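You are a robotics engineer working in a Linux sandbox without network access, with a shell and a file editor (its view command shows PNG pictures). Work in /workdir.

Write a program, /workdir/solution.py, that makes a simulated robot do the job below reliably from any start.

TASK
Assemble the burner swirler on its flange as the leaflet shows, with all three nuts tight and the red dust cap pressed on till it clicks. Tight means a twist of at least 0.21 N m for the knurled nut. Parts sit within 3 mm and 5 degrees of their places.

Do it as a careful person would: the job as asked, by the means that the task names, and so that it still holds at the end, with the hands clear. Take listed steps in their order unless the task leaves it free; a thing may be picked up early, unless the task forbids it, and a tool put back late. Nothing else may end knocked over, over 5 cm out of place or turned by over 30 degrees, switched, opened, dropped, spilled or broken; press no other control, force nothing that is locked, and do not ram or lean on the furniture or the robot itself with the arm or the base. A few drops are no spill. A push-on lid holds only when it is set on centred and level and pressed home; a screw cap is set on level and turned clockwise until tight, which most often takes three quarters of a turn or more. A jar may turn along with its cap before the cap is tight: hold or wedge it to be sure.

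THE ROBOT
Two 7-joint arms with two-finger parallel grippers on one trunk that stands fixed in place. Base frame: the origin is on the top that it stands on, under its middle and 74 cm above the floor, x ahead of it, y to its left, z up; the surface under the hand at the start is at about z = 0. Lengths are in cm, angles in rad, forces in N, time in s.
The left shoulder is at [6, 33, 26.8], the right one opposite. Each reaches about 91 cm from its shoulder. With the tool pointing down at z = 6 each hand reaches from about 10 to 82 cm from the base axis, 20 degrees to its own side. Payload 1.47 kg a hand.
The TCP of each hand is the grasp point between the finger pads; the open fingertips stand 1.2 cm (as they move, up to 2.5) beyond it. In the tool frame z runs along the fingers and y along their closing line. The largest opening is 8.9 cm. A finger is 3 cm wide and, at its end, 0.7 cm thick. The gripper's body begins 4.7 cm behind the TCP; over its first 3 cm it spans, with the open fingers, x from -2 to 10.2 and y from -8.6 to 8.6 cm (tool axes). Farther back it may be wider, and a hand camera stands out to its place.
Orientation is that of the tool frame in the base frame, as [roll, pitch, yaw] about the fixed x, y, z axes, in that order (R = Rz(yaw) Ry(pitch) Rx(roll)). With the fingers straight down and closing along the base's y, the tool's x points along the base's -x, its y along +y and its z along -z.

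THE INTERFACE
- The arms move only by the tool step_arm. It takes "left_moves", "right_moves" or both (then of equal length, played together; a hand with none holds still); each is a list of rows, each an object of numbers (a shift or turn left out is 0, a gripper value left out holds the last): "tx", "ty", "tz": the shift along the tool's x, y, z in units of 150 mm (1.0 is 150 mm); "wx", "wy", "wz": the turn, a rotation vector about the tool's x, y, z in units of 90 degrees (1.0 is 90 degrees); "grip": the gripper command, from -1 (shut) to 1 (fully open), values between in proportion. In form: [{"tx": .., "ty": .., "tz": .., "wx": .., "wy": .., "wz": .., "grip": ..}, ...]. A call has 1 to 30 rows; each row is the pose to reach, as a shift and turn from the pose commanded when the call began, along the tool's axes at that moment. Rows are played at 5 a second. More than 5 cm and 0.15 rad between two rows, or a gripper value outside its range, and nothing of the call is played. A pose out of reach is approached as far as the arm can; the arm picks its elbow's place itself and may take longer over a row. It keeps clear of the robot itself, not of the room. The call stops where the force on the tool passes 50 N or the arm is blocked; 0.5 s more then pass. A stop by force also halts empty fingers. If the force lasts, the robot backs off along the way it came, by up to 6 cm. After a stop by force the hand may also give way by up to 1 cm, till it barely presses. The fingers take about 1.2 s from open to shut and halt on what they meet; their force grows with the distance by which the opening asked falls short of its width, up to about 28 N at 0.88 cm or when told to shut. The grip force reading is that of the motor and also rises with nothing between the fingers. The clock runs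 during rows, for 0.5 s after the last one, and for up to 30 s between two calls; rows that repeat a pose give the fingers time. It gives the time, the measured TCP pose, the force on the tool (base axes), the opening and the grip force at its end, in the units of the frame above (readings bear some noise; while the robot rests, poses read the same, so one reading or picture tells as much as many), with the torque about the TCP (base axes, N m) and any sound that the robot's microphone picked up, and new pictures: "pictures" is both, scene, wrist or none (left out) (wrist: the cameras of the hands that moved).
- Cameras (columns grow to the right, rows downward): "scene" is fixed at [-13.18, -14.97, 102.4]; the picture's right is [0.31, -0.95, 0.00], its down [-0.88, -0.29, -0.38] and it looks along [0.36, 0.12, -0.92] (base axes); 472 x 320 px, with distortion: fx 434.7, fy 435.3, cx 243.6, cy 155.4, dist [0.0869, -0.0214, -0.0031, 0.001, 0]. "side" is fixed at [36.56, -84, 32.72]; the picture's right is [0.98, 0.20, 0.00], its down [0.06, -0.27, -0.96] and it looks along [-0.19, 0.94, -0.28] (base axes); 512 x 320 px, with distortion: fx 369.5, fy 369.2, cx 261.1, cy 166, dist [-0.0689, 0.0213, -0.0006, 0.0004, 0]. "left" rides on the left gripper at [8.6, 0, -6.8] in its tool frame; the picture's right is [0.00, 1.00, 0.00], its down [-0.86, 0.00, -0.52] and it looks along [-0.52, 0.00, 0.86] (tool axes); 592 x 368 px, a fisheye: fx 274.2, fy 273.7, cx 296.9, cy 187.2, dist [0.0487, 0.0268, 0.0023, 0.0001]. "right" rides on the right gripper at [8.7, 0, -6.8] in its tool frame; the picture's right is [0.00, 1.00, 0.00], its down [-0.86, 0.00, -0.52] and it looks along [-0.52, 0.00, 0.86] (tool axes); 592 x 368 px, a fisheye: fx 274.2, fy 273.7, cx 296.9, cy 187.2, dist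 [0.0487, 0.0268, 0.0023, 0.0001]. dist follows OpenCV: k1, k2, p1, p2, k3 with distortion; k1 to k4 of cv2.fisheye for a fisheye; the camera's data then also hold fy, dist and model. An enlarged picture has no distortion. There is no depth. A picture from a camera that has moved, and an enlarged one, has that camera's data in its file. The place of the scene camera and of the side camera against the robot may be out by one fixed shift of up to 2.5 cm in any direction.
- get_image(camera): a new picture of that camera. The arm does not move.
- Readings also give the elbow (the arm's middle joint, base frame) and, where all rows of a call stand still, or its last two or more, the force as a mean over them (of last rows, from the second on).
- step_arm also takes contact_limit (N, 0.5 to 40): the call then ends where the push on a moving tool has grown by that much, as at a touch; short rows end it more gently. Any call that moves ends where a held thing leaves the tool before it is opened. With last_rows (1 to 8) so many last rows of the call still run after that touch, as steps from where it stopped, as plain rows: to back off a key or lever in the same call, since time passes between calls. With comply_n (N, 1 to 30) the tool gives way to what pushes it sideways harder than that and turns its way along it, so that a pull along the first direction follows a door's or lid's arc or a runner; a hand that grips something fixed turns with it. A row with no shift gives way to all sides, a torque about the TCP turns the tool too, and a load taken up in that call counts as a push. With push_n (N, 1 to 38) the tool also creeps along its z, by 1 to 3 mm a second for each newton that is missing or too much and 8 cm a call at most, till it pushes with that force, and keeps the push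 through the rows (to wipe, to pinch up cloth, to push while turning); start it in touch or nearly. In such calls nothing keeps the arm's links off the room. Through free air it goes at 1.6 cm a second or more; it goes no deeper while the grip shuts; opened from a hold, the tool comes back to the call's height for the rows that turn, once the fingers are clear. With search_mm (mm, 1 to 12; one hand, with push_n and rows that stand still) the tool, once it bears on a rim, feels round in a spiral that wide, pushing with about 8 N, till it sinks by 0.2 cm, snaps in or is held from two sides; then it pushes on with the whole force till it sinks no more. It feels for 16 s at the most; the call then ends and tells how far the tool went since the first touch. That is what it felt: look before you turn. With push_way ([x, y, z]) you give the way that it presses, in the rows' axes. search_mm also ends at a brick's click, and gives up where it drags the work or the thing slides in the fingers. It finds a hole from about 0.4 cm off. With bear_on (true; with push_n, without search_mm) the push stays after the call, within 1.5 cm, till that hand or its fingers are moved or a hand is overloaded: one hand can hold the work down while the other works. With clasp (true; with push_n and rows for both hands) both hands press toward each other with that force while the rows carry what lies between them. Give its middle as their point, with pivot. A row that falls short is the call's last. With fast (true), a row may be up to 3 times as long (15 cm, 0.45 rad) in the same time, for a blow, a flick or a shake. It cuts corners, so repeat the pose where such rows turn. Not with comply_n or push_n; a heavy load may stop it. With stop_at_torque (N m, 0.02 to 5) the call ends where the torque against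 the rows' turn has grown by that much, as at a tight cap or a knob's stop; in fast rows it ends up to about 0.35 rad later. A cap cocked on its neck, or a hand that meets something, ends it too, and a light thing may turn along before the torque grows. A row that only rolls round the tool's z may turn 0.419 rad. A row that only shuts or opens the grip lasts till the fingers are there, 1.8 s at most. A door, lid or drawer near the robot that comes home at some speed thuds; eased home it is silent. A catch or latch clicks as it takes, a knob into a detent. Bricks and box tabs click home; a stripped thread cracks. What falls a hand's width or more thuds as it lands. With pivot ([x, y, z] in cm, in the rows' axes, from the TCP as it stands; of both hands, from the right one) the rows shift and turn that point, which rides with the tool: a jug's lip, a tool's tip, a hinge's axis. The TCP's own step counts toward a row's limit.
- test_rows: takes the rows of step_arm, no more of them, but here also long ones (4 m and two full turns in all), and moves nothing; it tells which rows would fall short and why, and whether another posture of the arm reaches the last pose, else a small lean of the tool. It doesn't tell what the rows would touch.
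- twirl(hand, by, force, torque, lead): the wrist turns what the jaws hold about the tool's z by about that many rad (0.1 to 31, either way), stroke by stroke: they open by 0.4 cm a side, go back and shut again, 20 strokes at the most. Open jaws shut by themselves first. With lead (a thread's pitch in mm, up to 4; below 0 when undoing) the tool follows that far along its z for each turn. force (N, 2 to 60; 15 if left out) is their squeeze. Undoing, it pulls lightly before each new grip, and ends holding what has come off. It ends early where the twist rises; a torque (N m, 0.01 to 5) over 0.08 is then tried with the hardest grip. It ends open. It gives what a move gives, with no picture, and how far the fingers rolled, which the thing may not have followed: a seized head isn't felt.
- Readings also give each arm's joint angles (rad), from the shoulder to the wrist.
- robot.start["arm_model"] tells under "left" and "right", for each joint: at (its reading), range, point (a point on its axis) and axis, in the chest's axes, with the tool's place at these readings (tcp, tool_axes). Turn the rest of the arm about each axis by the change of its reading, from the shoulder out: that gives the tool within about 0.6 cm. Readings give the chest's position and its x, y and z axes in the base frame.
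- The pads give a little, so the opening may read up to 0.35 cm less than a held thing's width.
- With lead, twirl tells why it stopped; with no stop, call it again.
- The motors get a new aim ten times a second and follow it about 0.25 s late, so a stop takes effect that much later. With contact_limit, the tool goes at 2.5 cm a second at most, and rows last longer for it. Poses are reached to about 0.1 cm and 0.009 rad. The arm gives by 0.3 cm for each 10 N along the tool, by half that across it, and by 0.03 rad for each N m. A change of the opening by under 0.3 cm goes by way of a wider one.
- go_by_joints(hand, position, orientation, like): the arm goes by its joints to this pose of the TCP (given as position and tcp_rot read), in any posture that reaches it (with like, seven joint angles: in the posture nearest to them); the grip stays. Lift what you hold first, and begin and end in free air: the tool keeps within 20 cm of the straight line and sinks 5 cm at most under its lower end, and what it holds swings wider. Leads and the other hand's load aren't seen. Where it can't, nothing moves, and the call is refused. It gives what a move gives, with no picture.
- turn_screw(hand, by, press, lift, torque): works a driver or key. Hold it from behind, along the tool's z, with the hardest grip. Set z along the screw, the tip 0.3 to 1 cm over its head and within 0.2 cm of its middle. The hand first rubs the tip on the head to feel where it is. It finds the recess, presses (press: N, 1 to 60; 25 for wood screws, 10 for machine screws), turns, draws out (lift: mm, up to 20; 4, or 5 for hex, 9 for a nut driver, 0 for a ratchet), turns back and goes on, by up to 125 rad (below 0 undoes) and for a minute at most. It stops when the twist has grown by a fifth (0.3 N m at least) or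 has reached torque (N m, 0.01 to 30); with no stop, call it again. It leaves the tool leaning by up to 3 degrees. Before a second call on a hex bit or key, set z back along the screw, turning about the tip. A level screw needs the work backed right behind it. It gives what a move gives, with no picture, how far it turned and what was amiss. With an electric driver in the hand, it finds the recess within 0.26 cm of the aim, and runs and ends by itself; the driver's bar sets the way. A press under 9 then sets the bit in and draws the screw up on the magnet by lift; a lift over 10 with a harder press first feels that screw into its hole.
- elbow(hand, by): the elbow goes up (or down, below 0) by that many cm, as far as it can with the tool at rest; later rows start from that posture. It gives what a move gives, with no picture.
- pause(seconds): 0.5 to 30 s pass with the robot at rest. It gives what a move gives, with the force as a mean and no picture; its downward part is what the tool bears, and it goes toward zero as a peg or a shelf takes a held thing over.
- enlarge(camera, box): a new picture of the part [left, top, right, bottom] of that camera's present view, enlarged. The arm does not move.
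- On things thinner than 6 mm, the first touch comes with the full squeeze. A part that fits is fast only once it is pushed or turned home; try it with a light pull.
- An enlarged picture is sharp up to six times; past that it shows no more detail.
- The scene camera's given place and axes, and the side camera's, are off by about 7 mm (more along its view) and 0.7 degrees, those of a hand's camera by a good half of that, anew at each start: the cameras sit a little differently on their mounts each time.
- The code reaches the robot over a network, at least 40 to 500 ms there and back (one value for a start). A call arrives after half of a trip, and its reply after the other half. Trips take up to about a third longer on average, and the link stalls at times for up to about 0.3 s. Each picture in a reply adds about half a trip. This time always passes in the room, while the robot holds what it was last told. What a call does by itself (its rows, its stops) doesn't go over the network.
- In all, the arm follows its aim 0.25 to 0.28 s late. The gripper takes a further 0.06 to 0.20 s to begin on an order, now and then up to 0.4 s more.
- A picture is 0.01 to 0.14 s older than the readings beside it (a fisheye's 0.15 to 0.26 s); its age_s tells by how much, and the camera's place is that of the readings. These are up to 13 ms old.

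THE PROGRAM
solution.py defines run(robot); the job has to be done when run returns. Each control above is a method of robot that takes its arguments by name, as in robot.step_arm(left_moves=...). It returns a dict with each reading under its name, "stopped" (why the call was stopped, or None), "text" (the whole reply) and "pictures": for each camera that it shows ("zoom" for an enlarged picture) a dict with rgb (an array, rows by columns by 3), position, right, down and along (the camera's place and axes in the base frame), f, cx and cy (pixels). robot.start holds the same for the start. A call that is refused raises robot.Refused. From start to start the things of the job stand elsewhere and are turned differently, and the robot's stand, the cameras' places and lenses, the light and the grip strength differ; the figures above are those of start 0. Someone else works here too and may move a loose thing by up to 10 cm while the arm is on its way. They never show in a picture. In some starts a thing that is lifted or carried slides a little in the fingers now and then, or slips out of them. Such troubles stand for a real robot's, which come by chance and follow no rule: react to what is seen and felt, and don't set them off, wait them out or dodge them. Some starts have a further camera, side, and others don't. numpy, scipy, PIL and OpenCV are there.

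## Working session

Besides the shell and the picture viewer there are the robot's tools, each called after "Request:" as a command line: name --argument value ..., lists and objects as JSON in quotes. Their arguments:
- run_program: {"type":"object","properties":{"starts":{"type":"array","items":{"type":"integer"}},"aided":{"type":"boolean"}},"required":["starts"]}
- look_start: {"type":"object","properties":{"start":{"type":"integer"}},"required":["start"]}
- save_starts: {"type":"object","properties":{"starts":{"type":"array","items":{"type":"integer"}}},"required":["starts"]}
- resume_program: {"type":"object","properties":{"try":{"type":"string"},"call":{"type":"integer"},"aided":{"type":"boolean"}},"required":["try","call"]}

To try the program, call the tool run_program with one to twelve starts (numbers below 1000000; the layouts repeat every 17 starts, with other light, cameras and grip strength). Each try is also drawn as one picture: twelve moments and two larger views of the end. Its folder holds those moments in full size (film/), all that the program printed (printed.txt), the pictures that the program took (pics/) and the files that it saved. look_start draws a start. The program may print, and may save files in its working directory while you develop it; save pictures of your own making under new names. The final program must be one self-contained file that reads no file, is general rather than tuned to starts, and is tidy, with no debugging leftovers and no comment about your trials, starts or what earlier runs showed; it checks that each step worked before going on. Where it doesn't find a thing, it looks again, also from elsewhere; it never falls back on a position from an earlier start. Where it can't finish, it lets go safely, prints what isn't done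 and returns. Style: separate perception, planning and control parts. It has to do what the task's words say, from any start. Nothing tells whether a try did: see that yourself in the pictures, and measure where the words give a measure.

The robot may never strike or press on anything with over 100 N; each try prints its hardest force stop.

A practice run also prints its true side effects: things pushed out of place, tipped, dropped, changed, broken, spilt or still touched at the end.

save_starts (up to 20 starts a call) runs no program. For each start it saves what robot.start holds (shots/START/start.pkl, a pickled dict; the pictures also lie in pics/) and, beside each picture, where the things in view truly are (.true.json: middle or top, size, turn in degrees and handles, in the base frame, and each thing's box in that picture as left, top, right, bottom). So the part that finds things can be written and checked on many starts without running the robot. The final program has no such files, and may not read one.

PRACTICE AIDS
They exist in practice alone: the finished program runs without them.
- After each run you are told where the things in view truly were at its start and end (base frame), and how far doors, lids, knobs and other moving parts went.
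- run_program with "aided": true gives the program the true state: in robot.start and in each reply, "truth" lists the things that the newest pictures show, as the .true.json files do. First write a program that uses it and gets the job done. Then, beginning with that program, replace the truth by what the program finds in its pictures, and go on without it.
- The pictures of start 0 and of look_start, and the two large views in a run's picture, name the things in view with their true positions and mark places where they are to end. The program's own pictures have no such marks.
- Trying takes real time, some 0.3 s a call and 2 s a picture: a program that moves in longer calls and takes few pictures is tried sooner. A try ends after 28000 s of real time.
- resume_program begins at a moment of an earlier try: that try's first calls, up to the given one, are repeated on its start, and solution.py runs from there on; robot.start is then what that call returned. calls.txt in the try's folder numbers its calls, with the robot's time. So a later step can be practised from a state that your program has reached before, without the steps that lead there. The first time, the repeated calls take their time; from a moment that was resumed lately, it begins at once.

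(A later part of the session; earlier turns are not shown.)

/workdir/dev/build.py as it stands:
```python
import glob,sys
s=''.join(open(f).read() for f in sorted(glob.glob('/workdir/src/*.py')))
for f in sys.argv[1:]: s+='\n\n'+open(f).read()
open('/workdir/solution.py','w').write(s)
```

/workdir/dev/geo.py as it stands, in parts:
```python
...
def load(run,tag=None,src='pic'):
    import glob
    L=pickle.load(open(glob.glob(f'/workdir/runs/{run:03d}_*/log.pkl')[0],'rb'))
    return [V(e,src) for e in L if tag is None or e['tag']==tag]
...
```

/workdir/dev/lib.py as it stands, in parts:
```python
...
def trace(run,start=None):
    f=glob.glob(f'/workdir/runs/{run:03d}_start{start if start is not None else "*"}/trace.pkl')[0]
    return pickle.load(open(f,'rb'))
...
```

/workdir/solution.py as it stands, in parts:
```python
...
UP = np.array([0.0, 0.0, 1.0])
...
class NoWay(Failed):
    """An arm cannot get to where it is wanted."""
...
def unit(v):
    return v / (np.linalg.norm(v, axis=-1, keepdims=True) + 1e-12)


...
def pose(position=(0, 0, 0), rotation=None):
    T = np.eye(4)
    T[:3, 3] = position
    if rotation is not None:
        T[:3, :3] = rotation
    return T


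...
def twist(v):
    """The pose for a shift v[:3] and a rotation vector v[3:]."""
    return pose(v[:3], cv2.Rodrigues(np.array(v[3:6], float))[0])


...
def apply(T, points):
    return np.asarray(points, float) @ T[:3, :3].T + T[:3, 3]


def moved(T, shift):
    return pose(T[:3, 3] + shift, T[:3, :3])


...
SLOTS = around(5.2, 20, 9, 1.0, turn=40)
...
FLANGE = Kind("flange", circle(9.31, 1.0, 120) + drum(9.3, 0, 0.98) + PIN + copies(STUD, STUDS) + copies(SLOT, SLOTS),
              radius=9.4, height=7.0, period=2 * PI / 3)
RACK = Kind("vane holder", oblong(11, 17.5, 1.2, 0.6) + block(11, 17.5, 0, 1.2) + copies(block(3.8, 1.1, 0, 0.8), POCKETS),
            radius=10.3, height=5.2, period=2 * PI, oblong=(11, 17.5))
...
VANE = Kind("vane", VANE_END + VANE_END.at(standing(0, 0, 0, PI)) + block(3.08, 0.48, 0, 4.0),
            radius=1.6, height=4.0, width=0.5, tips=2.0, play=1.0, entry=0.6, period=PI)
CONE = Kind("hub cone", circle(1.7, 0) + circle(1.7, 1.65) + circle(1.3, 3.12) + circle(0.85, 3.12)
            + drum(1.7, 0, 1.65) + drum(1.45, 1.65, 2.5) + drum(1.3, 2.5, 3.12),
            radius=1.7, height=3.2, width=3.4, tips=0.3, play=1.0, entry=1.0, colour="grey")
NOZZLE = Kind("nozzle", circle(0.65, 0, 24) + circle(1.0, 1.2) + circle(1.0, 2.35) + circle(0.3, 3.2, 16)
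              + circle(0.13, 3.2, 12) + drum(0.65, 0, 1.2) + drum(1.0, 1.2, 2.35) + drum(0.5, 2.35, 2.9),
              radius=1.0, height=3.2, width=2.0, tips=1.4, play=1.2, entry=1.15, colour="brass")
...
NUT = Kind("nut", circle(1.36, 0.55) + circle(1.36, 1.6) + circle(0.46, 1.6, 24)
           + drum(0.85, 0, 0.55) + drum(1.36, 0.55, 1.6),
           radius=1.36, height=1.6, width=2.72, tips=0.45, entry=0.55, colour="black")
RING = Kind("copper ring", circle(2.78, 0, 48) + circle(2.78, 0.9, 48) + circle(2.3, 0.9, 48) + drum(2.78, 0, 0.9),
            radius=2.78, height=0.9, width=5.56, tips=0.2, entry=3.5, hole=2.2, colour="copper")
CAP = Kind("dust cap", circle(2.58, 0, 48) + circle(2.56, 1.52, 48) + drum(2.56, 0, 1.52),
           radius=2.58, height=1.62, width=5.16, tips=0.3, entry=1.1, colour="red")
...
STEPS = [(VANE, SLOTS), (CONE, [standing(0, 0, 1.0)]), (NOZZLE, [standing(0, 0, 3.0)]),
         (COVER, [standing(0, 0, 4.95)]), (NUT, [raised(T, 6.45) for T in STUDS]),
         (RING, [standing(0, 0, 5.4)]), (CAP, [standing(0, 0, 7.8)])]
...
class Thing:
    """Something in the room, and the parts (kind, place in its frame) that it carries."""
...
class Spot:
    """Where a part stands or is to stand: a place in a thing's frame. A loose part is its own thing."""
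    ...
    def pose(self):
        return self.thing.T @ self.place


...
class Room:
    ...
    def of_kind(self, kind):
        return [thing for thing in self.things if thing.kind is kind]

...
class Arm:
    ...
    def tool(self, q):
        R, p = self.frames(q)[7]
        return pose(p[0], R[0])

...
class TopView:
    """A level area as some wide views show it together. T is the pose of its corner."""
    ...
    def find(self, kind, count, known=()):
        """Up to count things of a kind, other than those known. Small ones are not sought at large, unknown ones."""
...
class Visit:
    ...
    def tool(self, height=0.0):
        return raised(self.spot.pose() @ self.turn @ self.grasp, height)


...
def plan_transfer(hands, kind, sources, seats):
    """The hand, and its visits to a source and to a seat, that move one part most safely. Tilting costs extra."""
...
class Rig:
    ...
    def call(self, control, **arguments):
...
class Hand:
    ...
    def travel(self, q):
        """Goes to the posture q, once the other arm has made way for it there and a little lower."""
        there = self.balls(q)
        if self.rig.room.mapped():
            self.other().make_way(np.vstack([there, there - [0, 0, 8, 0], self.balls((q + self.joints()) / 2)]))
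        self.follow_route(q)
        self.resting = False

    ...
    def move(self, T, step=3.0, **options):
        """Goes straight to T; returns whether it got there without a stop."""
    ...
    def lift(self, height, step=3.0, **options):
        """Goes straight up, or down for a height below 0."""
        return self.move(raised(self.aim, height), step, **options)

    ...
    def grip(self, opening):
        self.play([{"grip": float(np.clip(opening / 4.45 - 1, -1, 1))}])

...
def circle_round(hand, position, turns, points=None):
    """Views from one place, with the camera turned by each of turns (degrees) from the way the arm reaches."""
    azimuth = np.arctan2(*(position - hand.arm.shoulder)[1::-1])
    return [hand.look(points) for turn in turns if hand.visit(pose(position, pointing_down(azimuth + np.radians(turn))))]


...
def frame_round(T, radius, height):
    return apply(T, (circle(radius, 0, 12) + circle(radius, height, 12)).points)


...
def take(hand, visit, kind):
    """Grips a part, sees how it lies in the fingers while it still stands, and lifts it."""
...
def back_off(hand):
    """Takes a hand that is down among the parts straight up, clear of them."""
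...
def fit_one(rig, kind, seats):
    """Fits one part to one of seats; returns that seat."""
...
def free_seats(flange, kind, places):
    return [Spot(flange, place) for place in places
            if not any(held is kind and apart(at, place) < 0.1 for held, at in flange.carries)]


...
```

View /workdir/tmp/a.png

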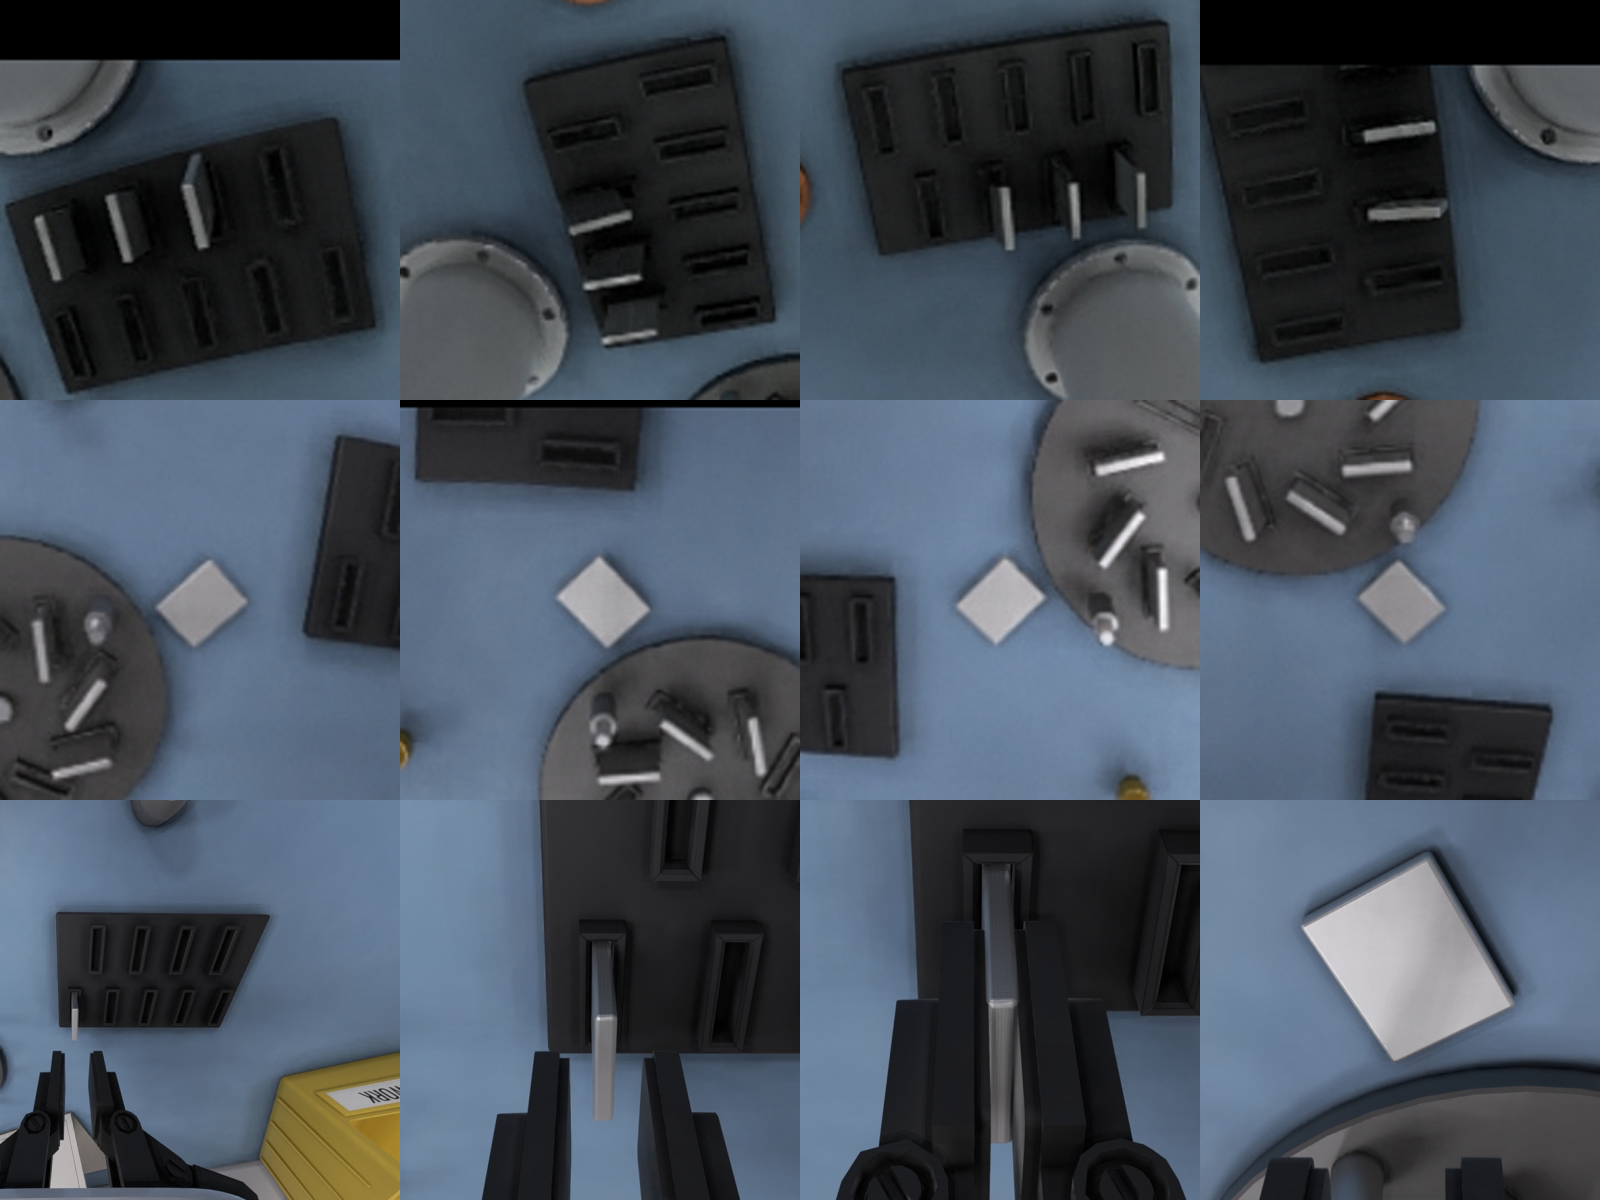

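```bash
cd /workdir
python3 - <<'E'
exec(open('dev/lib.py').read())
d=trace(25,11); print([t for t in d['log'][82]['truth'] if 'vane' in t['name']][:2])
d=trace(25,7); print([t for t in d['log'][67]['truth'] if 'vane' in t['name'] and t['centre'][2]>3.3])
E
cat > dev/f_drops.py <<'E'
def assemble(rig):
    import pickle
    flange=rig.room.of_kind(FLANGE)[0]; rng=np.random.default_rng(int(abs(flange.T[0,3])*1e4)); notes=[]
    for _ in range(rng.integers(2,6)):
        try: fit_one(rig,VANE,free_seats(flange,VANE,SLOTS))
        except Failed as e: print('skip',e); break
    def truth(kind):
        r=rig.robot.get_image(camera='scene'); word={VANE:'vane',CONE:'cone',NOZZLE:'nozzle',NUT:'nut',CAP:'cap',RING:'ring'}[kind]
        return [np.array(t['centre']) for t in r.get('truth',[]) if word in t['name']]
    on_flange=0
    for kind,where in ((CONE,0),(NOZZLE,0),(NUT,0),(CAP,0),(VANE,'way'),(VANE,'flange'),(VANE,'source')):
        if not where: where='flange' if rng.random()<0.2 and not on_flange else 'source'
        on_flange+=where=='flange'
        hand=None
        try:
            seats=free_seats(flange,kind,dict(STEPS)[kind])
            supply=[s for s in rig.room.supply(kind) if not hasattr(s.thing,'dropped')] or [Spot(r,p) for r in rig.room.of_kind(RACK) for k,p in r.carries if k is kind]
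            hand,pick,put_=plan_transfer(rig.hands,kind,supply,seats)
            take(hand,pick,kind)
            if where!='source':
                if where=='flange':
                    hand.travel(put_.q); hand.move(moved(hand.aim,np.r_[rng.uniform(-2,2,2),0]))
                else:
                    hand.lift(3); hand.move(moved(hand.aim,(flange.T-hand.aim)[:3,3]*[1,1,0]*rng.uniform(.2,.5)))
            else:
                hand.move(hand.aim@twist(np.r_[rng.uniform(-.7,.7,2),0,rng.normal(0,.08 if kind is VANE else .25,2),0]))
            at=hand.tool()@hand.load.T; before=truth(kind); hand.load=None
            hand.grip(8.9); hand.lift(5); hand.rig.call('pause',seconds=1.0)
        except (Failed,rig.robot.Refused) as e:
            print('skip',kind.name,e)
            if hand:
                hand.load=None; hand.grip(8.9); back_off(hand)
            continue
        def place_for(p):
            h=min(rig.hands,key=lambda h:np.linalg.norm(p[:2]-h.arm.shoulder[:2]))
            out=(p-h.arm.shoulder)*[1,1,0]
            return h,h.arm.shoulder*[1,1,0]+unit(out)*np.clip(np.linalg.norm(out),22,58)
        try:
            h,p=place_for(at[:3,3]); wide=circle_round(h,p+24*UP,(135,45,-45,-135))
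            word=kind.name.split()[-1]
            seen=[np.array(t['centre']) for t in list(rig.robot.get_image(camera='scene').get('truth',[]))+list(rig.robot.get_image(camera=h.name).get('truth',[])) if word in t['name']]
            known=[apply(s.T,s.kind.height/2*UP) for s in rig.room.things if s.kind is kind]+[apply(s.T@pl,k.height/2*UP) for s in rig.room.things for k,pl in s.carries if k is kind]
            new=[c for c in seen if all(np.linalg.norm(c-k)>0.8 for k in known)]
            c=min(new,key=lambda c:np.linalg.norm(c[:2]-at[:2,3])) if new else None
            if c is None and kind is CAP:
                top=TopView(wide,rig.room.table,rig.room.size,0.3,rig.room.fixtures); f=top.find(CAP,1,rig.feet)
                c=f[0].T[:3,3]+0.8*UP if f else None
            close=[]
            if c is not None:
                h,p=place_for(c); close=circle_round(h,p+(c[2]+13)*UP,(-135,-45,45,135),frame_round(pose(c-2*UP),4,4))
                t=Thing(kind,pose(c-kind.height/2*UP)); t.dropped=True; rig.room.things.append(t)
            notes.append(dict(kind=kind.name,where=where,at=at,centre=c,wide=[v.index for v in wide],close=[v.index for v in close]))
            print(kind.name,where,at[:3,3].round(1),None if c is None else c.round(1))
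            pickle.dump(notes,open('drops.pkl','wb'))
        except Failed as e: print('skip views',e)
E
python3 dev/build.py dev/f_drops.py dev/f_trace.py; python3 -c "import ast;ast.parse(open('solution.py').read())"
```

```text
[{'name': 'swirl vane', 'centre': [34.5, 21.9, 3.0], 'size': [3.2, 0.5, 4.0], 'yaw': -55.0, 'tilt': 0, 'foot_top_z': [1.0, 5.0]}, {'name': 'swirl vane', 'centre': [35.5, 11.7, 3.0], 'size': [3.2, 0.5, 4.0], 'yaw': -34.0, 'tilt': 0, 'foot_top_z': [1.0, 5.0]}]
[{'name': 'swirl vane', 'centre': [16.9, 40.3, 3.6], 'size': [3.2, 0.5, 4.0], 'yaw': -4.0, 'tilt': 19, 'foot_top_z': [1.2, 6.0]}]
```

```bash
cd /workdir; ls runs | tail -3; tail -5 solution.py | cut -c1-120; grep -c "drops.pkl" solution.py
```

```text
025_start7
025_start8
025_start9
    except Exception as e: traceback.print_exc(file=out); print('CRASH',repr(e)[:100],[f.name for f in traceback.extract
    finally:
        pickle.dump(dict(start={k:v for k,v in (FULLSTART if 'FULLSTART' in G else robot.start).items()},log=log,states=
        print('calls',last['n'],'real %.0f'%(time.time()-t0))
        say('END calls %d pictures %d cpu %.0f real %.0f'%(last['n'],len(log),time.process_time(),time.time()-t0))
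1
```

Request:
run_program --starts '[18,20,21,22,26,27,29,30,31,32,28,24]' --aided true

```text
start 18: the program ran to its end; ended at 828 s after 554 calls; force stops 0; side effects: none; picture: runs/026_start18/film.png
truly, at the start (base frame, cm): burner flange middle [36.1, 14.5, 3.5], turned -133.0 degrees; swirl vane middle [61.5, 38.1, 3.2], turned -36.0 degrees; swirl vane middle [59.4, 35.2, 3.2], turned -36.0 degrees; swirl vane middle [57.3, 32.3, 3.2], turned -36.0 degrees; swirl vane middle [55.1, 29.4, 3.2], turned -36.0 degrees; swirl vane middle [53.0, 26.5, 3.2], turned -36.0 degrees; swirl vane middle [56.1, 39.8, 3.2], turned -36.0 degrees; swirl vane middle [54.0, 36.9, 3.2], turned -36.0 degrees; swirl vane middle [51.8, 34.0, 3.2], turned -36.0 degrees; swirl vane middle [49.7, 31.1, 3.2], turned -36.0 degrees; hub cone middle [49.0, 48.4, 1.6], turned 81.0 degrees; fuel nozzle middle [43.2, 25.9, 1.6], turned -67.0 degrees; outlet cover middle [22.4, -1.3, 2.0], turned 138.0 degrees; copper seal ring middle [67.9, 55.8, 0.5], turned 32.0 degrees; knurled nut middle [5.7, -9.9, 0.8], turned 157.0 degrees; knurled nut middle [17.0, 22.4, 0.8], turned -113.0 degrees
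truly, at the end (base frame, cm): burner flange middle [36.1, 14.5, 3.5], turned -133.0 degrees; swirl vane middle [62.8, 42.0, 0.3], turned -20.0 degrees; swirl vane middle [32.9, 18.7, 3.0], turned -11.0 degrees; swirl vane middle [31.0, 15.7, 3.0], turned 28.0 degrees; swirl vane middle [36.3, 19.7, 3.0], turned -52.0 degrees; swirl vane middle [46.0, 21.6, 2.0], turned -37.0 degrees; swirl vane middle [33.5, 11.7, 3.3], turned -24.0 degrees; swirl vane middle [31.5, 12.1, 3.0], turned -112.0 degrees; swirl vane middle [39.6, 18.4, 3.0], turned -92.0 degrees; swirl vane middle [49.7, 31.1, 3.2], turned -36.0 degrees; hub cone middle [49.9, 49.9, 1.7], turned 121.0 degrees; fuel nozzle middle [49.1, 19.1, 1.0], turned 114.0 degrees; outlet cover middle [22.4, -1.3, 2.0], turned 138.0 degrees; copper seal ring middle [67.9, 55.8, 0.5], turned 32.0 degrees; knurled nut middle [5.7, -9.9, 0.8], turned 157.0 degrees; knurled nut middle [17.0, 22.4, 0.8], turned -113.0 degrees
hub cone source [48.5 48.9  7.9] [49.9 49.9  1.7]
nozzle source [44.  28.1  7. ] [49.1 19.1  1. ]
nut source [ 14.7 -10.7   6.3] None
dust cap source [ 8.1 14.   6.4] [8.5 8.4 0.8]
vane way [45.9 21.6 11.2] [46.  21.6  2. ]
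vane flange [34.2  9.8 11.6] [33.5 11.7  3.3]
vane source [61.6 38.6  8.2] [62.8 42.   0.3]
calls 533 real 1169

start 20: the program ran to its end; ended at 749 s after 522 calls; force stops 0; side effects: none; picture: runs/026_start20/film.png
truly, at the start (base frame, cm): burner flange middle [30.4, 15.8, 3.5], turned -82.0 degrees; swirl vane middle [30.1, 46.2, 3.2], turned 32.0 degrees; swirl vane middle [32.0, 43.2, 3.2], turned 32.0 degrees; swirl vane middle [33.9, 40.1, 3.2], turned 32.0 degrees; swirl vane middle [35.8, 37.1, 3.2], turned 32.0 degrees; swirl vane middle [37.7, 34.0, 3.2], turned 32.0 degrees; swirl vane middle [26.4, 41.8, 3.2], turned 32.0 degrees; swirl vane middle [28.3, 38.8, 3.2], turned 32.0 degrees; swirl vane middle [30.3, 35.7, 3.2], turned 32.0 degrees; swirl vane middle [32.2, 32.7, 3.2], turned 32.0 degrees; hub cone middle [37.3, 59.5, 1.6], turned -9.0 degrees; fuel nozzle middle [16.7, 28.9, 1.6], turned -170.0 degrees; outlet cover middle [43.5, -9.9, 2.0], turned 178.0 degrees; copper seal ring middle [14.1, 47.5, 0.5], turned 52.0 degrees; knurled nut middle [31.4, 1.5, 0.8], turned -165.0 degrees; knurled nut middle [50.0, -31.8, 0.8], turned -119.0 degrees
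truly, at the end (base frame, cm): burner flange middle [30.4, 15.8, 3.5], turned -83.0 degrees; swirl vane middle [33.1, 20.2, 3.0], turned -82.0 degrees; swirl vane middle [29.4, 10.7, 3.0], turned -63.0 degrees; swirl vane middle [35.4, 17.5, 3.0], turned 57.0 degrees; swirl vane middle [32.9, 11.3, 3.0], turned -21.0 degrees; swirl vane middle [35.3, 13.9, 3.0], turned 18.0 degrees; swirl vane middle [26.3, 42.0, 3.2], turned 33.0 degrees; swirl vane middle [29.6, 41.3, 2.3], turned -143.0 degrees; swirl vane middle [24.9, 11.2, 3.0], turned 83.0 degrees; swirl vane middle [43.2, 36.6, 0.3], turned 152.0 degrees; hub cone middle [43.0, 52.9, 1.7], turned 133.0 degrees; fuel nozzle middle [11.1, 20.8, 1.0], turned 146.0 degrees; outlet cover middle [43.5, -9.9, 2.0], turned 178.0 degrees; copper seal ring middle [14.1, 47.5, 0.5], turned 52.0 degrees; knurled nut middle [31.4, 1.5, 0.8], turned -165.0 degrees; knurled nut middle [51.0, -30.0, 1.4], turned -19.0 degrees
hub cone source [36.3 60.4  8.5] [43.  52.9  1.7]
skip nozzle the nozzle is not where it was
nut source [ 49.5 -31.6   6.3] [ 51.  -30.    1.4]
dust cap flange [32.2 14.2 11.6] None
vane way [31.6 25.4 11.2] [43.2 36.6  0.3]
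vane flange [24.9 11.1 11.4] [24.9 11.2  3. ]
vane source [27.8 38.2  8.2] [29.6 41.3  2.3]
calls 504 real 1112

start 21: the program ran to its end; ended at 936 s after 558 calls; force stops 0; side effects: none; picture: runs/026_start21/film.png
truly, at the start (base frame, cm): burner flange middle [27.1, 17.9, 3.5], turned -115.0 degrees; swirl vane middle [25.4, 49.2, 3.2], turned 6.0 degrees; swirl vane middle [25.7, 45.6, 3.2], turned 6.0 degrees; swirl vane middle [26.0, 42.0, 3.2], turned 6.0 degrees; swirl vane middle [26.4, 38.4, 3.2], turned 6.0 degrees; swirl vane middle [26.7, 34.8, 3.2], turned 6.0 degrees; swirl vane middle [20.2, 46.9, 3.2], turned 6.0 degrees; swirl vane middle [20.5, 43.3, 3.2], turned 6.0 degrees; swirl vane middle [20.8, 39.7, 3.2], turned 6.0 degrees; swirl vane middle [21.2, 36.1, 3.2], turned 6.0 degrees; hub cone middle [34.4, 34.0, 1.6], turned 179.0 degrees; fuel nozzle middle [19.1, 62.3, 1.6], turned 14.0 degrees; outlet cover middle [12.8, -15.1, 2.0], turned 178.0 degrees; copper seal ring middle [11.0, 58.4, 0.5], turned 14.0 degrees; knurled nut middle [20.9, -2.3, 0.8], turned -166.0 degrees; knurled nut middle [41.0, -19.3, 0.8], turned -33.0 degrees
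truly, at the end (base frame, cm): burner flange middle [27.2, 17.9, 3.5], turned -115.0 degrees; swirl vane middle [30.2, 13.7, 3.0], turned -14.0 degrees; swirl vane middle [32.2, 16.6, 3.0], turned 27.0 degrees; swirl vane middle [27.0, 12.9, 3.0], turned -54.0 degrees; swirl vane middle [31.9, 20.2, 3.0], turned 66.0 degrees; swirl vane middle [22.9, 20.8, 3.0], turned 5.0 degrees; swirl vane middle [22.5, 36.8, 3.2], turned 6.0 degrees; swirl vane middle [23.5, 14.4, 2.0], turned -77.0 degrees; swirl vane middle [21.0, 42.4, 2.2], turned 5.0 degrees; swirl vane middle [21.2, 35.9, 3.2], turned 6.0 degrees; hub cone middle [32.2, 31.3, 1.6], turned 155.0 degrees; fuel nozzle middle [16.4, 61.6, 1.0], turned -46.0 degrees; outlet cover middle [12.8, -15.1, 2.0], turned 178.0 degrees; copper seal ring middle [11.0, 58.4, 0.5], turned 14.0 degrees; knurled nut middle [20.9, -2.3, 0.8], turned -166.0 degrees; knurled nut middle [41.0, -19.3, 0.8], turned -33.0 degrees
hub cone source [34.  33.7  8. ] [32.2 31.3  1.6]
nozzle source [18.6 62.8  7. ] [16.4 61.6  1. ]
nut flange [35.6 13.6 11.7] None
dust cap source [ 27.3 -24.1   7.2] [ 19.5 -25.3   0.8]
vane way [22.4 37.1 11.2] [22.5 36.8  3.2]
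vane flange [24.9 14.8 11.5] [23.5 14.4  2. ]
vane source [20.9 40.3  8.1] [21.  42.4  2.2]
calls 537 real 1239

start 22: the program ran to its end; ended at 672 s after 513 calls; force stops 0; side effects: none; picture: runs/026_start22/film.png
truly, at the start (base frame, cm): burner flange middle [31.2, 15.1, 3.5], turned 88.0 degrees; swirl vane middle [21.8, 49.0, 3.2], turned 25.0 degrees; swirl vane middle [23.3, 45.8, 3.2], turned 25.0 degrees; swirl vane middle [24.8, 42.5, 3.2], turned 25.0 degrees; swirl vane middle [26.3, 39.2, 3.2], turned 25.0 degrees; swirl vane middle [27.9, 36.0, 3.2], turned 25.0 degrees; swirl vane middle [17.7, 45.1, 3.2], turned 25.0 degrees; swirl vane middle [19.2, 41.9, 3.2], turned 25.0 degrees; swirl vane middle [20.7, 38.6, 3.2], turned 25.0 degrees; swirl vane middle [22.2, 35.3, 3.2], turned 25.0 degrees; hub cone middle [23.3, 60.0, 1.6], turned 63.0 degrees; fuel nozzle middle [44.1, 37.7, 1.6], turned -162.0 degrees; outlet cover middle [45.9, -10.0, 2.0], turned 59.0 degrees; copper seal ring middle [44.3, 55.7, 0.5], turned -173.0 degrees; knurled nut middle [21.7, -3.1, 0.8], turned 127.0 degrees; knurled nut middle [30.1, -34.8, 0.8], turned 23.0 degrees
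truly, at the end (base frame, cm): burner flange middle [31.2, 15.1, 3.5], turned 88.0 degrees; swirl vane middle [30.9, 9.8, 3.0], turned -51.0 degrees; swirl vane middle [27.8, 11.3, 3.0], turned -91.0 degrees; swirl vane middle [26.2, 32.8, 1.6], turned -157.0 degrees; swirl vane middle [31.3, 20.7, 2.0], turned 23.0 degrees; swirl vane middle [35.7, 17.7, 3.0], turned 70.0 degrees; swirl vane middle [18.5, 45.1, 4.0], turned 26.0 degrees; swirl vane middle [19.2, 41.9, 3.2], turned 25.0 degrees; swirl vane middle [20.7, 38.6, 3.2], turned 25.0 degrees; swirl vane middle [26.7, 17.8, 3.0], turned 10.0 degrees; hub cone middle [32.4, 11.0, 3.4], turned 15.0 degrees; fuel nozzle middle [44.3, 31.3, 1.0], turned 172.0 degrees; outlet cover middle [45.9, -10.0, 2.0], turned 59.0 degrees; copper seal ring middle [44.3, 55.7, 0.5], turned -173.0 degrees; knurled nut middle [21.7, -3.1, 0.8], turned 127.0 degrees; knurled nut middle [30.1, -34.8, 0.8], turned 23.0 degrees
hub cone flange [31.  14.1 11.6] [32.4 11.   3.4]
nozzle source [46.1 39.7  7.6] [44.3 31.3  1. ]
nut source [ 26.9 -24.    6.2] None
dust cap source [ 21.6 -34.2   6.3] [ 22.5 -34.    0.8]
vane way [26.3 33.3 11.1] [26.2 32.8  1.6]
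vane flange [33.5 18.5 11.5] [31.3 20.7  2. ]
vane source [18.  44.8  8.2] [18.5 45.1  4. ]
calls 492 real 1041

start 26: the program ran to its end; ended at 797 s after 446 calls; force stops 0; side effects: none; picture: runs/026_start26/film.png
truly, at the start (base frame, cm): burner flange middle [30.4, 20.7, 3.5], turned -88.0 degrees; swirl vane middle [38.1, 50.1, 3.2], turned -6.0 degrees; swirl vane middle [37.7, 46.5, 3.2], turned -6.0 degrees; swirl vane middle [37.3, 42.9, 3.2], turned -6.0 degrees; swirl vane middle [36.9, 39.4, 3.2], turned -6.0 degrees; swirl vane middle [36.5, 35.8, 3.2], turned -6.0 degrees; swirl vane middle [32.6, 48.9, 3.2], turned -6.0 degrees; swirl vane middle [32.2, 45.3, 3.2], turned -6.0 degrees; swirl vane middle [31.8, 41.8, 3.2], turned -6.0 degrees; swirl vane middle [31.4, 38.2, 3.2], turned -6.0 degrees; hub cone middle [13.6, 65.7, 1.6], turned -25.0 degrees; fuel nozzle middle [35.6, 59.0, 1.6], turned -65.0 degrees; outlet cover middle [20.5, -1.7, 2.0], turned -160.0 degrees; copper seal ring middle [22.4, 70.1, 0.5], turned -86.0 degrees; knurled nut middle [21.8, -30.2, 0.8], turned 21.0 degrees; knurled nut middle [41.7, 2.3, 0.8], turned 53.0 degrees
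truly, at the end (base frame, cm): burner flange middle [30.4, 20.7, 3.5], turned -88.0 degrees; swirl vane middle [38.2, 49.9, 3.2], turned -6.0 degrees; swirl vane middle [29.9, 33.7, 1.0], turned -97.0 degrees; swirl vane middle [35.0, 18.3, 3.0], turned 14.0 degrees; swirl vane middle [32.4, 15.9, 3.0], turned -26.0 degrees; swirl vane middle [31.6, 25.3, 2.0], turned -79.0 degrees; swirl vane middle [35.5, 21.9, 3.0], turned -126.0 degrees; swirl vane middle [30.6, 45.4, 2.3], turned -9.0 degrees; swirl vane middle [31.8, 41.6, 3.2], turned -7.0 degrees; swirl vane middle [31.3, 38.0, 3.2], turned -7.0 degrees; hub cone middle [6.0, 74.5, 1.7], turned 82.0 degrees; fuel nozzle middle [38.9, 55.2, 1.6], turned -59.0 degrees; outlet cover middle [20.5, -1.7, 2.0], turned -160.0 degrees; copper seal ring middle [22.4, 70.1, 0.5], turned -86.0 degrees; knurled nut middle [21.8, -30.2, 0.8], turned 21.0 degrees; knurled nut middle [41.7, 2.3, 0.8], turned 53.0 degrees
hub cone source [13.1 66.9  7.9] [ 6.  74.5  1.7]
skip nozzle the nozzle is not where it was
nut source [ 27.2 -22.5   6.2] None
dust cap source [ 14.7 -25.1   6.1] [ 12.6 -24.7   0.8]
vane way [34.8 35.8 11. ] [30.  33.9  1. ]
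vane flange [33.7 25.9 11.5] [31.6 25.3  2. ]
vane source [30.8 46.2  8.4] [30.6 45.4  2.3]
calls 428 real 1064

start 27: the program ran to its end; ended at 707 s after 528 calls; force stops 0; side effects: none; picture: runs/026_start27/film.png
truly, at the start (base frame, cm): burner flange middle [37.1, 15.8, 3.5], turned 49.0 degrees; swirl vane middle [63.5, 29.5, 3.2], turned -60.0 degrees; swirl vane middle [60.4, 27.7, 3.2], turned -60.0 degrees; swirl vane middle [57.3, 25.9, 3.2], turned -60.0 degrees; swirl vane middle [54.1, 24.1, 3.2], turned -60.0 degrees; swirl vane middle [51.0, 22.3, 3.2], turned -60.0 degrees; swirl vane middle [59.2, 33.3, 3.2], turned -60.0 degrees; swirl vane middle [56.1, 31.5, 3.2], turned -60.0 degrees; swirl vane middle [53.0, 29.7, 3.2], turned -60.0 degrees; swirl vane middle [49.9, 27.9, 3.2], turned -60.0 degrees; hub cone middle [37.0, 41.7, 1.6], turned 51.0 degrees; fuel nozzle middle [68.4, 36.9, 1.6], turned 112.0 degrees; outlet cover middle [20.7, 2.0, 2.0], turned -134.0 degrees; copper seal ring middle [61.9, 48.6, 0.5], turned -126.0 degrees; knurled nut middle [7.6, -15.4, 0.8], turned -36.0 degrees; knurled nut middle [15.3, -14.0, 0.8], turned 84.0 degrees
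truly, at the end (base frame, cm): burner flange middle [37.1, 15.8, 3.5], turned 49.0 degrees; swirl vane middle [63.0, 30.6, 3.5], turned -60.0 degrees; swirl vane middle [52.0, 23.4, 3.2], turned -60.0 degrees; swirl vane middle [27.6, 14.4, 1.1], turned 92.0 degrees; swirl vane middle [38.9, 20.6, 3.0], turned -71.0 degrees; swirl vane middle [31.9, 14.9, 3.0], turned -131.0 degrees; swirl vane middle [59.2, 33.3, 3.2], turned -60.0 degrees; swirl vane middle [35.3, 20.7, 3.0], turned 149.0 degrees; swirl vane middle [33.7, 11.8, 3.0], turned -91.0 degrees; swirl vane middle [49.9, 27.9, 3.2], turned -60.0 degrees; hub cone middle [35.8, 31.5, 1.7], turned -8.0 degrees; fuel nozzle middle [38.7, 14.2, 2.0], turned -173.0 degrees; outlet cover middle [20.7, 2.0, 2.0], turned -134.0 degrees; copper seal ring middle [61.9, 48.6, 0.5], turned -126.0 degrees; knurled nut middle [7.6, -15.4, 0.8], turned -36.0 degrees; knurled nut middle [9.9, -18.7, 0.8], turned -157.0 degrees
hub cone source [37.2 40.2  7.9] [35.8 31.5  1.7]
nozzle flange [38.9 15.6 11.2] [38.7 14.2  2. ]
nut source [ 14.4 -13.6   6.3] [  9.9 -18.7   0.8]
dust cap source [ 4.  10.1  6.2] [ 6.1 10.8  0.8]
vane way [52.  23.4 11.2] [52.  23.4  3.2]
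vane flange [33.5 17.1 11.4] [27.6 14.4  1.1]
vane source [63.9 28.9  8.5] [63.  30.6  3.5]
calls 505 real 1091

start 29: the program ran to its end; ended at 618 s after 465 calls; force stops 0; side effects: none; picture: runs/026_start29/film.png
truly, at the start (base frame, cm): burner flange middle [24.3, 10.1, 3.5], turned 20.0 degrees; swirl vane middle [21.8, 44.5, 3.2], turned 12.0 degrees; swirl vane middle [22.6, 41.0, 3.2], turned 12.0 degrees; swirl vane middle [23.4, 37.5, 3.2], turned 12.0 degrees; swirl vane middle [24.1, 34.0, 3.2], turned 12.0 degrees; swirl vane middle [24.9, 30.5, 3.2], turned 12.0 degrees; swirl vane middle [16.9, 41.6, 3.2], turned 12.0 degrees; swirl vane middle [17.7, 38.1, 3.2], turned 12.0 degrees; swirl vane middle [18.5, 34.6, 3.2], turned 12.0 degrees; swirl vane middle [19.2, 31.1, 3.2], turned 12.0 degrees; hub cone middle [26.4, 61.6, 1.6], turned -175.0 degrees; fuel nozzle middle [34.0, 26.1, 1.6], turned 117.0 degrees; outlet cover middle [38.9, -31.5, 2.0], turned -148.0 degrees; copper seal ring middle [34.7, 55.0, 0.5], turned 33.0 degrees; knurled nut middle [20.5, -34.4, 0.8], turned -147.0 degrees; knurled nut middle [28.3, -11.5, 0.8], turned 28.0 degrees
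truly, at the end (base frame, cm): burner flange middle [24.3, 10.1, 3.5], turned 20.0 degrees; swirl vane middle [28.2, 13.5, 3.0], turned -98.0 degrees; swirl vane middle [22.9, 33.4, 4.0], turned 8.0 degrees; swirl vane middle [22.2, 11.6, 2.9], turned -112.0 degrees; swirl vane middle [25.1, 15.2, 3.0], turned -59.0 degrees; swirl vane middle [21.7, 14.8, 3.0], turned -19.0 degrees; swirl vane middle [8.7, 40.2, 1.6], turned -171.0 degrees; swirl vane middle [17.7, 38.1, 3.2], turned 12.0 degrees; swirl vane middle [18.5, 34.6, 3.2], turned 12.0 degrees; swirl vane middle [19.2, 31.1, 3.2], turned 12.0 degrees; hub cone middle [33.1, 2.1, 1.6], turned -165.0 degrees; fuel nozzle middle [43.1, 25.0, 1.0], turned 84.0 degrees; outlet cover middle [38.9, -31.5, 2.0], turned -148.0 degrees; copper seal ring middle [34.7, 55.0, 0.5], turned 33.0 degrees; knurled nut middle [20.5, -34.4, 0.8], turned -147.0 degrees; knurled nut middle [24.7, -6.2, 0.8], turned 30.0 degrees
hub cone flange [26.3  9.4 11.6] [33.1  2.1  1.6]
nozzle source [35.1 26.   7. ] [43.1 25.   1. ]
nut source [ 29.5 -11.7   6.2] [24.7 -6.2  0.8]
skip dust cap the dust cap is not where it was
vane way [22.8 33.5 11.3] [22.9 33.4  4. ]
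vane flange [20.9  9.8 11.6] [22.2 11.6  2.9]
vane source [17.8 42.1  7.9] [ 8.7 40.2  1.6]
calls 447 real 1001

start 30: the program ran to its end; ended at 115 s after 72 calls; force stops 0; side effects: none; picture: runs/026_start30/film.png
truly, at the start (base frame, cm): burner flange middle [35.2, 16.1, 3.5], turned -133.0 degrees; swirl vane middle [50.6, 40.4, 3.2], turned -50.0 degrees; swirl vane middle [47.8, 38.1, 3.2], turned -50.0 degrees; swirl vane middle [45.1, 35.8, 3.2], turned -50.0 degrees; swirl vane middle [42.3, 33.5, 3.2], turned -50.0 degrees; swirl vane middle [39.6, 31.1, 3.2], turned -50.0 degrees; swirl vane middle [45.7, 43.4, 3.2], turned -50.0 degrees; swirl vane middle [42.9, 41.1, 3.2], turned -50.0 degrees; swirl vane middle [40.2, 38.8, 3.2], turned -50.0 degrees; swirl vane middle [37.4, 36.4, 3.2], turned -50.0 degrees; hub cone middle [63.2, 23.8, 1.6], turned -4.0 degrees; fuel nozzle middle [50.5, 53.7, 1.6], turned 90.0 degrees; outlet cover middle [21.8, -1.2, 2.0], turned 44.0 degrees; copper seal ring middle [74.1, 27.5, 0.5], turned -81.0 degrees; knurled nut middle [9.8, -12.1, 0.8], turned 21.0 degrees; knurled nut middle [13.3, -15.9, 0.8], turned 116.0 degrees
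truly, at the end (base frame, cm): burner flange middle [35.2, 16.1, 3.5], turned -133.0 degrees; swirl vane middle [50.6, 40.4, 3.2], turned -50.0 degrees; swirl vane middle [47.8, 38.1, 3.2], turned -50.0 degrees; swirl vane middle [45.1, 35.8, 3.2], turned -50.0 degrees; swirl vane middle [42.3, 33.5, 3.2], turned -50.0 degrees; swirl vane middle [39.6, 31.1, 3.2], turned -50.0 degrees; swirl vane middle [45.7, 43.4, 3.2], turned -50.0 degrees; swirl vane middle [42.9, 41.1, 3.2], turned -50.0 degrees; swirl vane middle [40.2, 38.8, 3.2], turned -50.0 degrees; swirl vane middle [37.4, 36.4, 3.2], turned -50.0 degrees; hub cone middle [63.2, 23.8, 1.6], turned -4.0 degrees; fuel nozzle middle [50.5, 53.7, 1.6], turned 90.0 degrees; outlet cover middle [21.8, -1.2, 2.0], turned 44.0 degrees; copper seal ring middle [74.1, 27.5, 0.5], turned -81.0 degrees; knurled nut middle [9.8, -12.1, 0.8], turned 21.0 degrees; knurled nut middle [13.3, -15.9, 0.8], turned 116.0 degrees
Not done: the right camera does not show the flange clearly.
calls 72 real 264

start 31: the program ran to its end; ended at 753 s after 460 calls; force stops 0; side effects: none; picture: runs/026_start31/film.png
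truly, at the start (base frame, cm): burner flange middle [25.9, 21.5, 3.5], turned -85.0 degrees; swirl vane middle [25.3, 50.2, 3.2], turned 4.0 degrees; swirl vane middle [25.5, 46.6, 3.2], turned 4.0 degrees; swirl vane middle [25.8, 43.0, 3.2], turned 4.0 degrees; swirl vane middle [26.0, 39.4, 3.2], turned 4.0 degrees; swirl vane middle [26.2, 35.8, 3.2], turned 4.0 degrees; swirl vane middle [20.0, 48.1, 3.2], turned 4.0 degrees; swirl vane middle [20.2, 44.5, 3.2], turned 4.0 degrees; swirl vane middle [20.5, 40.9, 3.2], turned 4.0 degrees; swirl vane middle [20.7, 37.3, 3.2], turned 4.0 degrees; hub cone middle [36.9, 56.6, 1.6], turned 51.0 degrees; fuel nozzle middle [35.9, 36.9, 1.6], turned 145.0 degrees; outlet cover middle [16.5, -0.4, 2.0], turned 163.0 degrees; copper seal ring middle [6.5, 46.3, 0.5], turned 63.0 degrees; knurled nut middle [39.2, -6.9, 0.8], turned -52.0 degrees; knurled nut middle [48.3, -12.1, 0.8], turned 68.0 degrees
truly, at the end (base frame, cm): burner flange middle [25.9, 21.5, 3.5], turned -85.0 degrees; swirl vane middle [30.6, 19.3, 3.0], turned -165.0 degrees; swirl vane middle [28.2, 16.8, 3.0], turned -23.0 degrees; swirl vane middle [24.3, 41.5, 2.3], turned 3.0 degrees; swirl vane middle [26.0, 39.1, 3.2], turned 4.0 degrees; swirl vane middle [26.2, 35.8, 3.2], turned 4.0 degrees; swirl vane middle [20.0, 48.1, 3.2], turned 4.0 degrees; swirl vane middle [20.2, 44.5, 3.2], turned 4.0 degrees; swirl vane middle [20.5, 40.9, 3.2], turned 4.0 degrees; swirl vane middle [20.7, 37.3, 3.2], turned 4.0 degrees; hub cone middle [36.2, 54.9, 1.6], turned 58.0 degrees; fuel nozzle middle [32.2, 37.0, 1.0], turned 89.0 degrees; outlet cover middle [16.5, -0.4, 2.0], turned 163.0 degrees; copper seal ring middle [6.5, 46.3, 0.5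], turned 63.0 degrees; knurled nut middle [37.8, -6.5, 0.8], turned -67.0 degrees; knurled nut middle [48.3, -12.1, 0.8], turned 68.0 degrees
the vane has left the fingers; looking for it
the vane is not where it was; looking for it
the vane is not where it was; looking for it
the vane is not where it was; looking for it
the vane is not where it was; looking for it
skip no free way for the arm
hub cone source [36.8 55.7  7.9] [36.2 54.9  1.6]
nozzle source [36.1 36.7  6.9] [32.2 37.   1. ]
nut source [38.6 -6.5  6.2] [37.8 -6.5  0.8]
dust cap source [  9.2 -21.9   6.6] [ 10.5 -25.3   0.8]
skip vane the vane is not where it was
skip vane the vane is not where it was
skip vane the vane is not where it was
calls 448 real 1083

start 32: the program ran to its end; ended at 588 s after 420 calls; force stops 0; side effects: none; picture: runs/026_start32/film.png
truly, at the start (base frame, cm): burner flange middle [35.2, 16.3, 3.5], turned -74.0 degrees; swirl vane middle [40.3, 47.0, 3.2], turned -16.0 degrees; swirl vane middle [39.3, 43.5, 3.2], turned -16.0 degrees; swirl vane middle [38.3, 40.1, 3.2], turned -16.0 degrees; swirl vane middle [37.4, 36.6, 3.2], turned -16.0 degrees; swirl vane middle [36.4, 33.1, 3.2], turned -16.0 degrees; swirl vane middle [34.6, 46.7, 3.2], turned -16.0 degrees; swirl vane middle [33.6, 43.3, 3.2], turned -16.0 degrees; swirl vane middle [32.7, 39.8, 3.2], turned -16.0 degrees; swirl vane middle [31.7, 36.3, 3.2], turned -16.0 degrees; hub cone middle [23.2, 52.8, 1.6], turned 40.0 degrees; fuel nozzle middle [40.4, 59.6, 1.6], turned 179.0 degrees; outlet cover middle [19.1, -7.4, 2.0], turned 97.0 degrees; copper seal ring middle [32.1, 59.2, 0.5], turned -84.0 degrees; knurled nut middle [16.6, 11.8, 0.8], turned -52.0 degrees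; knurled nut middle [47.1, -20.3, 0.8], turned 122.0 degrees
truly, at the end (base frame, cm): burner flange middle [35.2, 16.3, 3.5], turned -74.0 degrees; swirl vane middle [40.3, 47.0, 3.2], turned -16.0 degrees; swirl vane middle [37.3, 21.1, 3.0], turned -72.0 degrees; swirl vane middle [31.6, 12.5, 3.0], turned -93.0 degrees; swirl vane middle [37.4, 36.6, 3.2], turned -16.0 degrees; swirl vane middle [36.4, 33.1, 3.2], turned -16.0 degrees; swirl vane middle [34.8, 34.6, 3.2], turned -12.0 degrees; swirl vane middle [36.1, 11.7, 3.0], turned -53.0 degrees; swirl vane middle [23.7, 42.2, 1.6], turned -17.0 degrees; swirl vane middle [31.7, 36.3, 3.2], turned -16.0 degrees; hub cone middle [30.3, 19.1, 3.3], turned -67.0 degrees; fuel nozzle middle [37.1, 58.7, 1.0], turned 106.0 degrees; outlet cover middle [19.1, -7.4, 2.0], turned 97.0 degrees; copper seal ring middle [32.1, 59.2, 0.5], turned -84.0 degrees; knurled nut middle [16.6, 11.8, 0.8], turned -52.0 degrees; knurled nut middle [47.1, -20.3, 0.8], turned 122.0 degrees
hub cone flange [34.9 17.2 11.6] [30.3 19.1  3.3]
skip nozzle the nozzle has left the fingers
nut source [ 47.4 -10.8   6.5] None
dust cap source [ 35.2 -29.    6.5] [ 36.  -28.6   0.8]
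vane way [34.8 34.5 11.2] [34.8 34.6  3.2]
vane flange [36.1 11.6 11.5] [36.1 11.7  3. ]
vane source [33.  39.6  8.2] [23.7 42.2  1.6]
calls 402 real 886

start 28: the program ran to its end; ended at 830 s after 492 calls; force stops 0; side effects: none; picture: runs/026_start28/film.png
truly, at the start (base frame, cm): burner flange middle [34.2, 16.8, 3.5], turned -135.0 degrees; swirl vane middle [59.8, 38.3, 3.2], turned -64.0 degrees; swirl vane middle [56.6, 36.8, 3.2], turned -64.0 degrees; swirl vane middle [53.4, 35.2, 3.2], turned -64.0 degrees; swirl vane middle [50.1, 33.6, 3.2], turned -64.0 degrees; swirl vane middle [46.9, 32.1, 3.2], turned -64.0 degrees; swirl vane middle [55.9, 42.4, 3.2], turned -64.0 degrees; swirl vane middle [52.6, 40.8, 3.2], turned -64.0 degrees; swirl vane middle [49.4, 39.3, 3.2], turned -64.0 degrees; swirl vane middle [46.2, 37.7, 3.2], turned -64.0 degrees; hub cone middle [45.0, 48.1, 1.6], turned -128.0 degrees; fuel nozzle middle [28.3, 33.5, 1.6], turned 157.0 degrees; outlet cover middle [21.1, -1.6, 2.0], turned -149.0 degrees; copper seal ring middle [67.1, 61.6, 0.5], turned -145.0 degrees; knurled nut middle [10.7, -12.2, 0.8], turned 102.0 degrees; knurled nut middle [-3.7, -15.9, 0.8], turned 166.0 degrees
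truly, at the end (base frame, cm): burner flange middle [34.2, 16.8, 3.5], turned -135.0 degrees; swirl vane middle [27.3, 14.2, 3.0], turned -115.0 degrees; swirl vane middle [48.7, 26.2, 0.3], turned 13.0 degrees; swirl vane middle [32.0, 12.0, 3.0], turned -75.0 degrees; swirl vane middle [51.4, 35.2, 2.3], turned -67.0 degrees; swirl vane middle [46.9, 32.1, 3.2], turned -64.0 degrees; swirl vane middle [34.7, 22.1, 3.0], turned -54.0 degrees; swirl vane middle [37.8, 20.5, 3.0], turned -94.0 degrees; swirl vane middle [49.4, 39.3, 3.2], turned -64.0 degrees; swirl vane middle [46.2, 37.7, 3.2], turned -64.0 degrees; hub cone middle [46.3, 46.7, 1.6], turned -114.0 degrees; fuel nozzle middle [26.1, 31.5, 1.0], turned 133.0 degrees; outlet cover middle [21.1, -1.6, 2.0], turned -149.0 degrees; copper seal ring middle [67.1, 61.6, 0.5], turned -145.0 degrees; knurled nut middle [11.0, -12.2, 0.8], turned 98.0 degrees; knurled nut middle [-3.7, -15.9, 0.8], turned 166.0 degrees
hub cone source [45.9 48.1  8.1] [46.3 46.7  1.6]
nozzle source [27.9 33.3  6.8] [26.1 31.5  1. ]
nut source [ 11.  -12.1   6.2] [ 11.  -12.2   0.8]
dust cap flange [33.  15.1 11.5] None
vane way [48.8 29.9 11.2] [48.7 26.2  0.3]
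vane flange [27.4 14.1 11.6] [27.3 14.2  3. ]
vane source [49.1 34.5  8.3] [51.4 35.2  2.3]
calls 471 real 1130

start 24: the program ran to its end; ended at 602 s after 409 calls; force stops 0; side effects: none; picture: runs/026_start24/film.png
truly, at the start (base frame, cm): burner flange middle [24.9, 17.1, 3.5], turned -94.0 degrees; swirl vane middle [22.5, 45.7, 3.2], turned 0.0 degrees; swirl vane middle [22.5, 42.1, 3.2], turned 0.0 degrees; swirl vane middle [22.5, 38.5, 3.2], turned 0.0 degrees; swirl vane middle [22.5, 34.9, 3.2], turned 0.0 degrees; swirl vane middle [22.5, 31.3, 3.2], turned 0.0 degrees; swirl vane middle [17.1, 43.9, 3.2], turned 0.0 degrees; swirl vane middle [17.1, 40.3, 3.2], turned 0.0 degrees; swirl vane middle [17.1, 36.7, 3.2], turned 0.0 degrees; swirl vane middle [17.1, 33.1, 3.2], turned 0.0 degrees; hub cone middle [27.0, 55.0, 1.6], turned 29.0 degrees; fuel nozzle middle [29.2, 63.6, 1.6], turned 154.0 degrees; outlet cover middle [22.4, -9.5, 2.0], turned 171.0 degrees; copper seal ring middle [19.4, 53.2, 0.5], turned 22.0 degrees; knurled nut middle [14.9, -26.9, 0.8], turned 1.0 degrees; knurled nut middle [9.4, -19.7, 0.8], turned -82.0 degrees
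truly, at the end (base frame, cm): 
skip hub cone the hub cone is not where it was
nozzle source [29.4 63.6  6.9] [23.4 68.4  1. ]
nut source [  5.2 -11.2   6.1] None
dust cap source [ 27.3 -29.    6.4] [ 27.  -29.5   0.8]
vane way [23.4 34.2 11.2] [23.4 32.2  2.2]
vane flange [25.7 12.5 11.5] None
vane source [21.9 39.   8.3] None
calls 391 real 930
```

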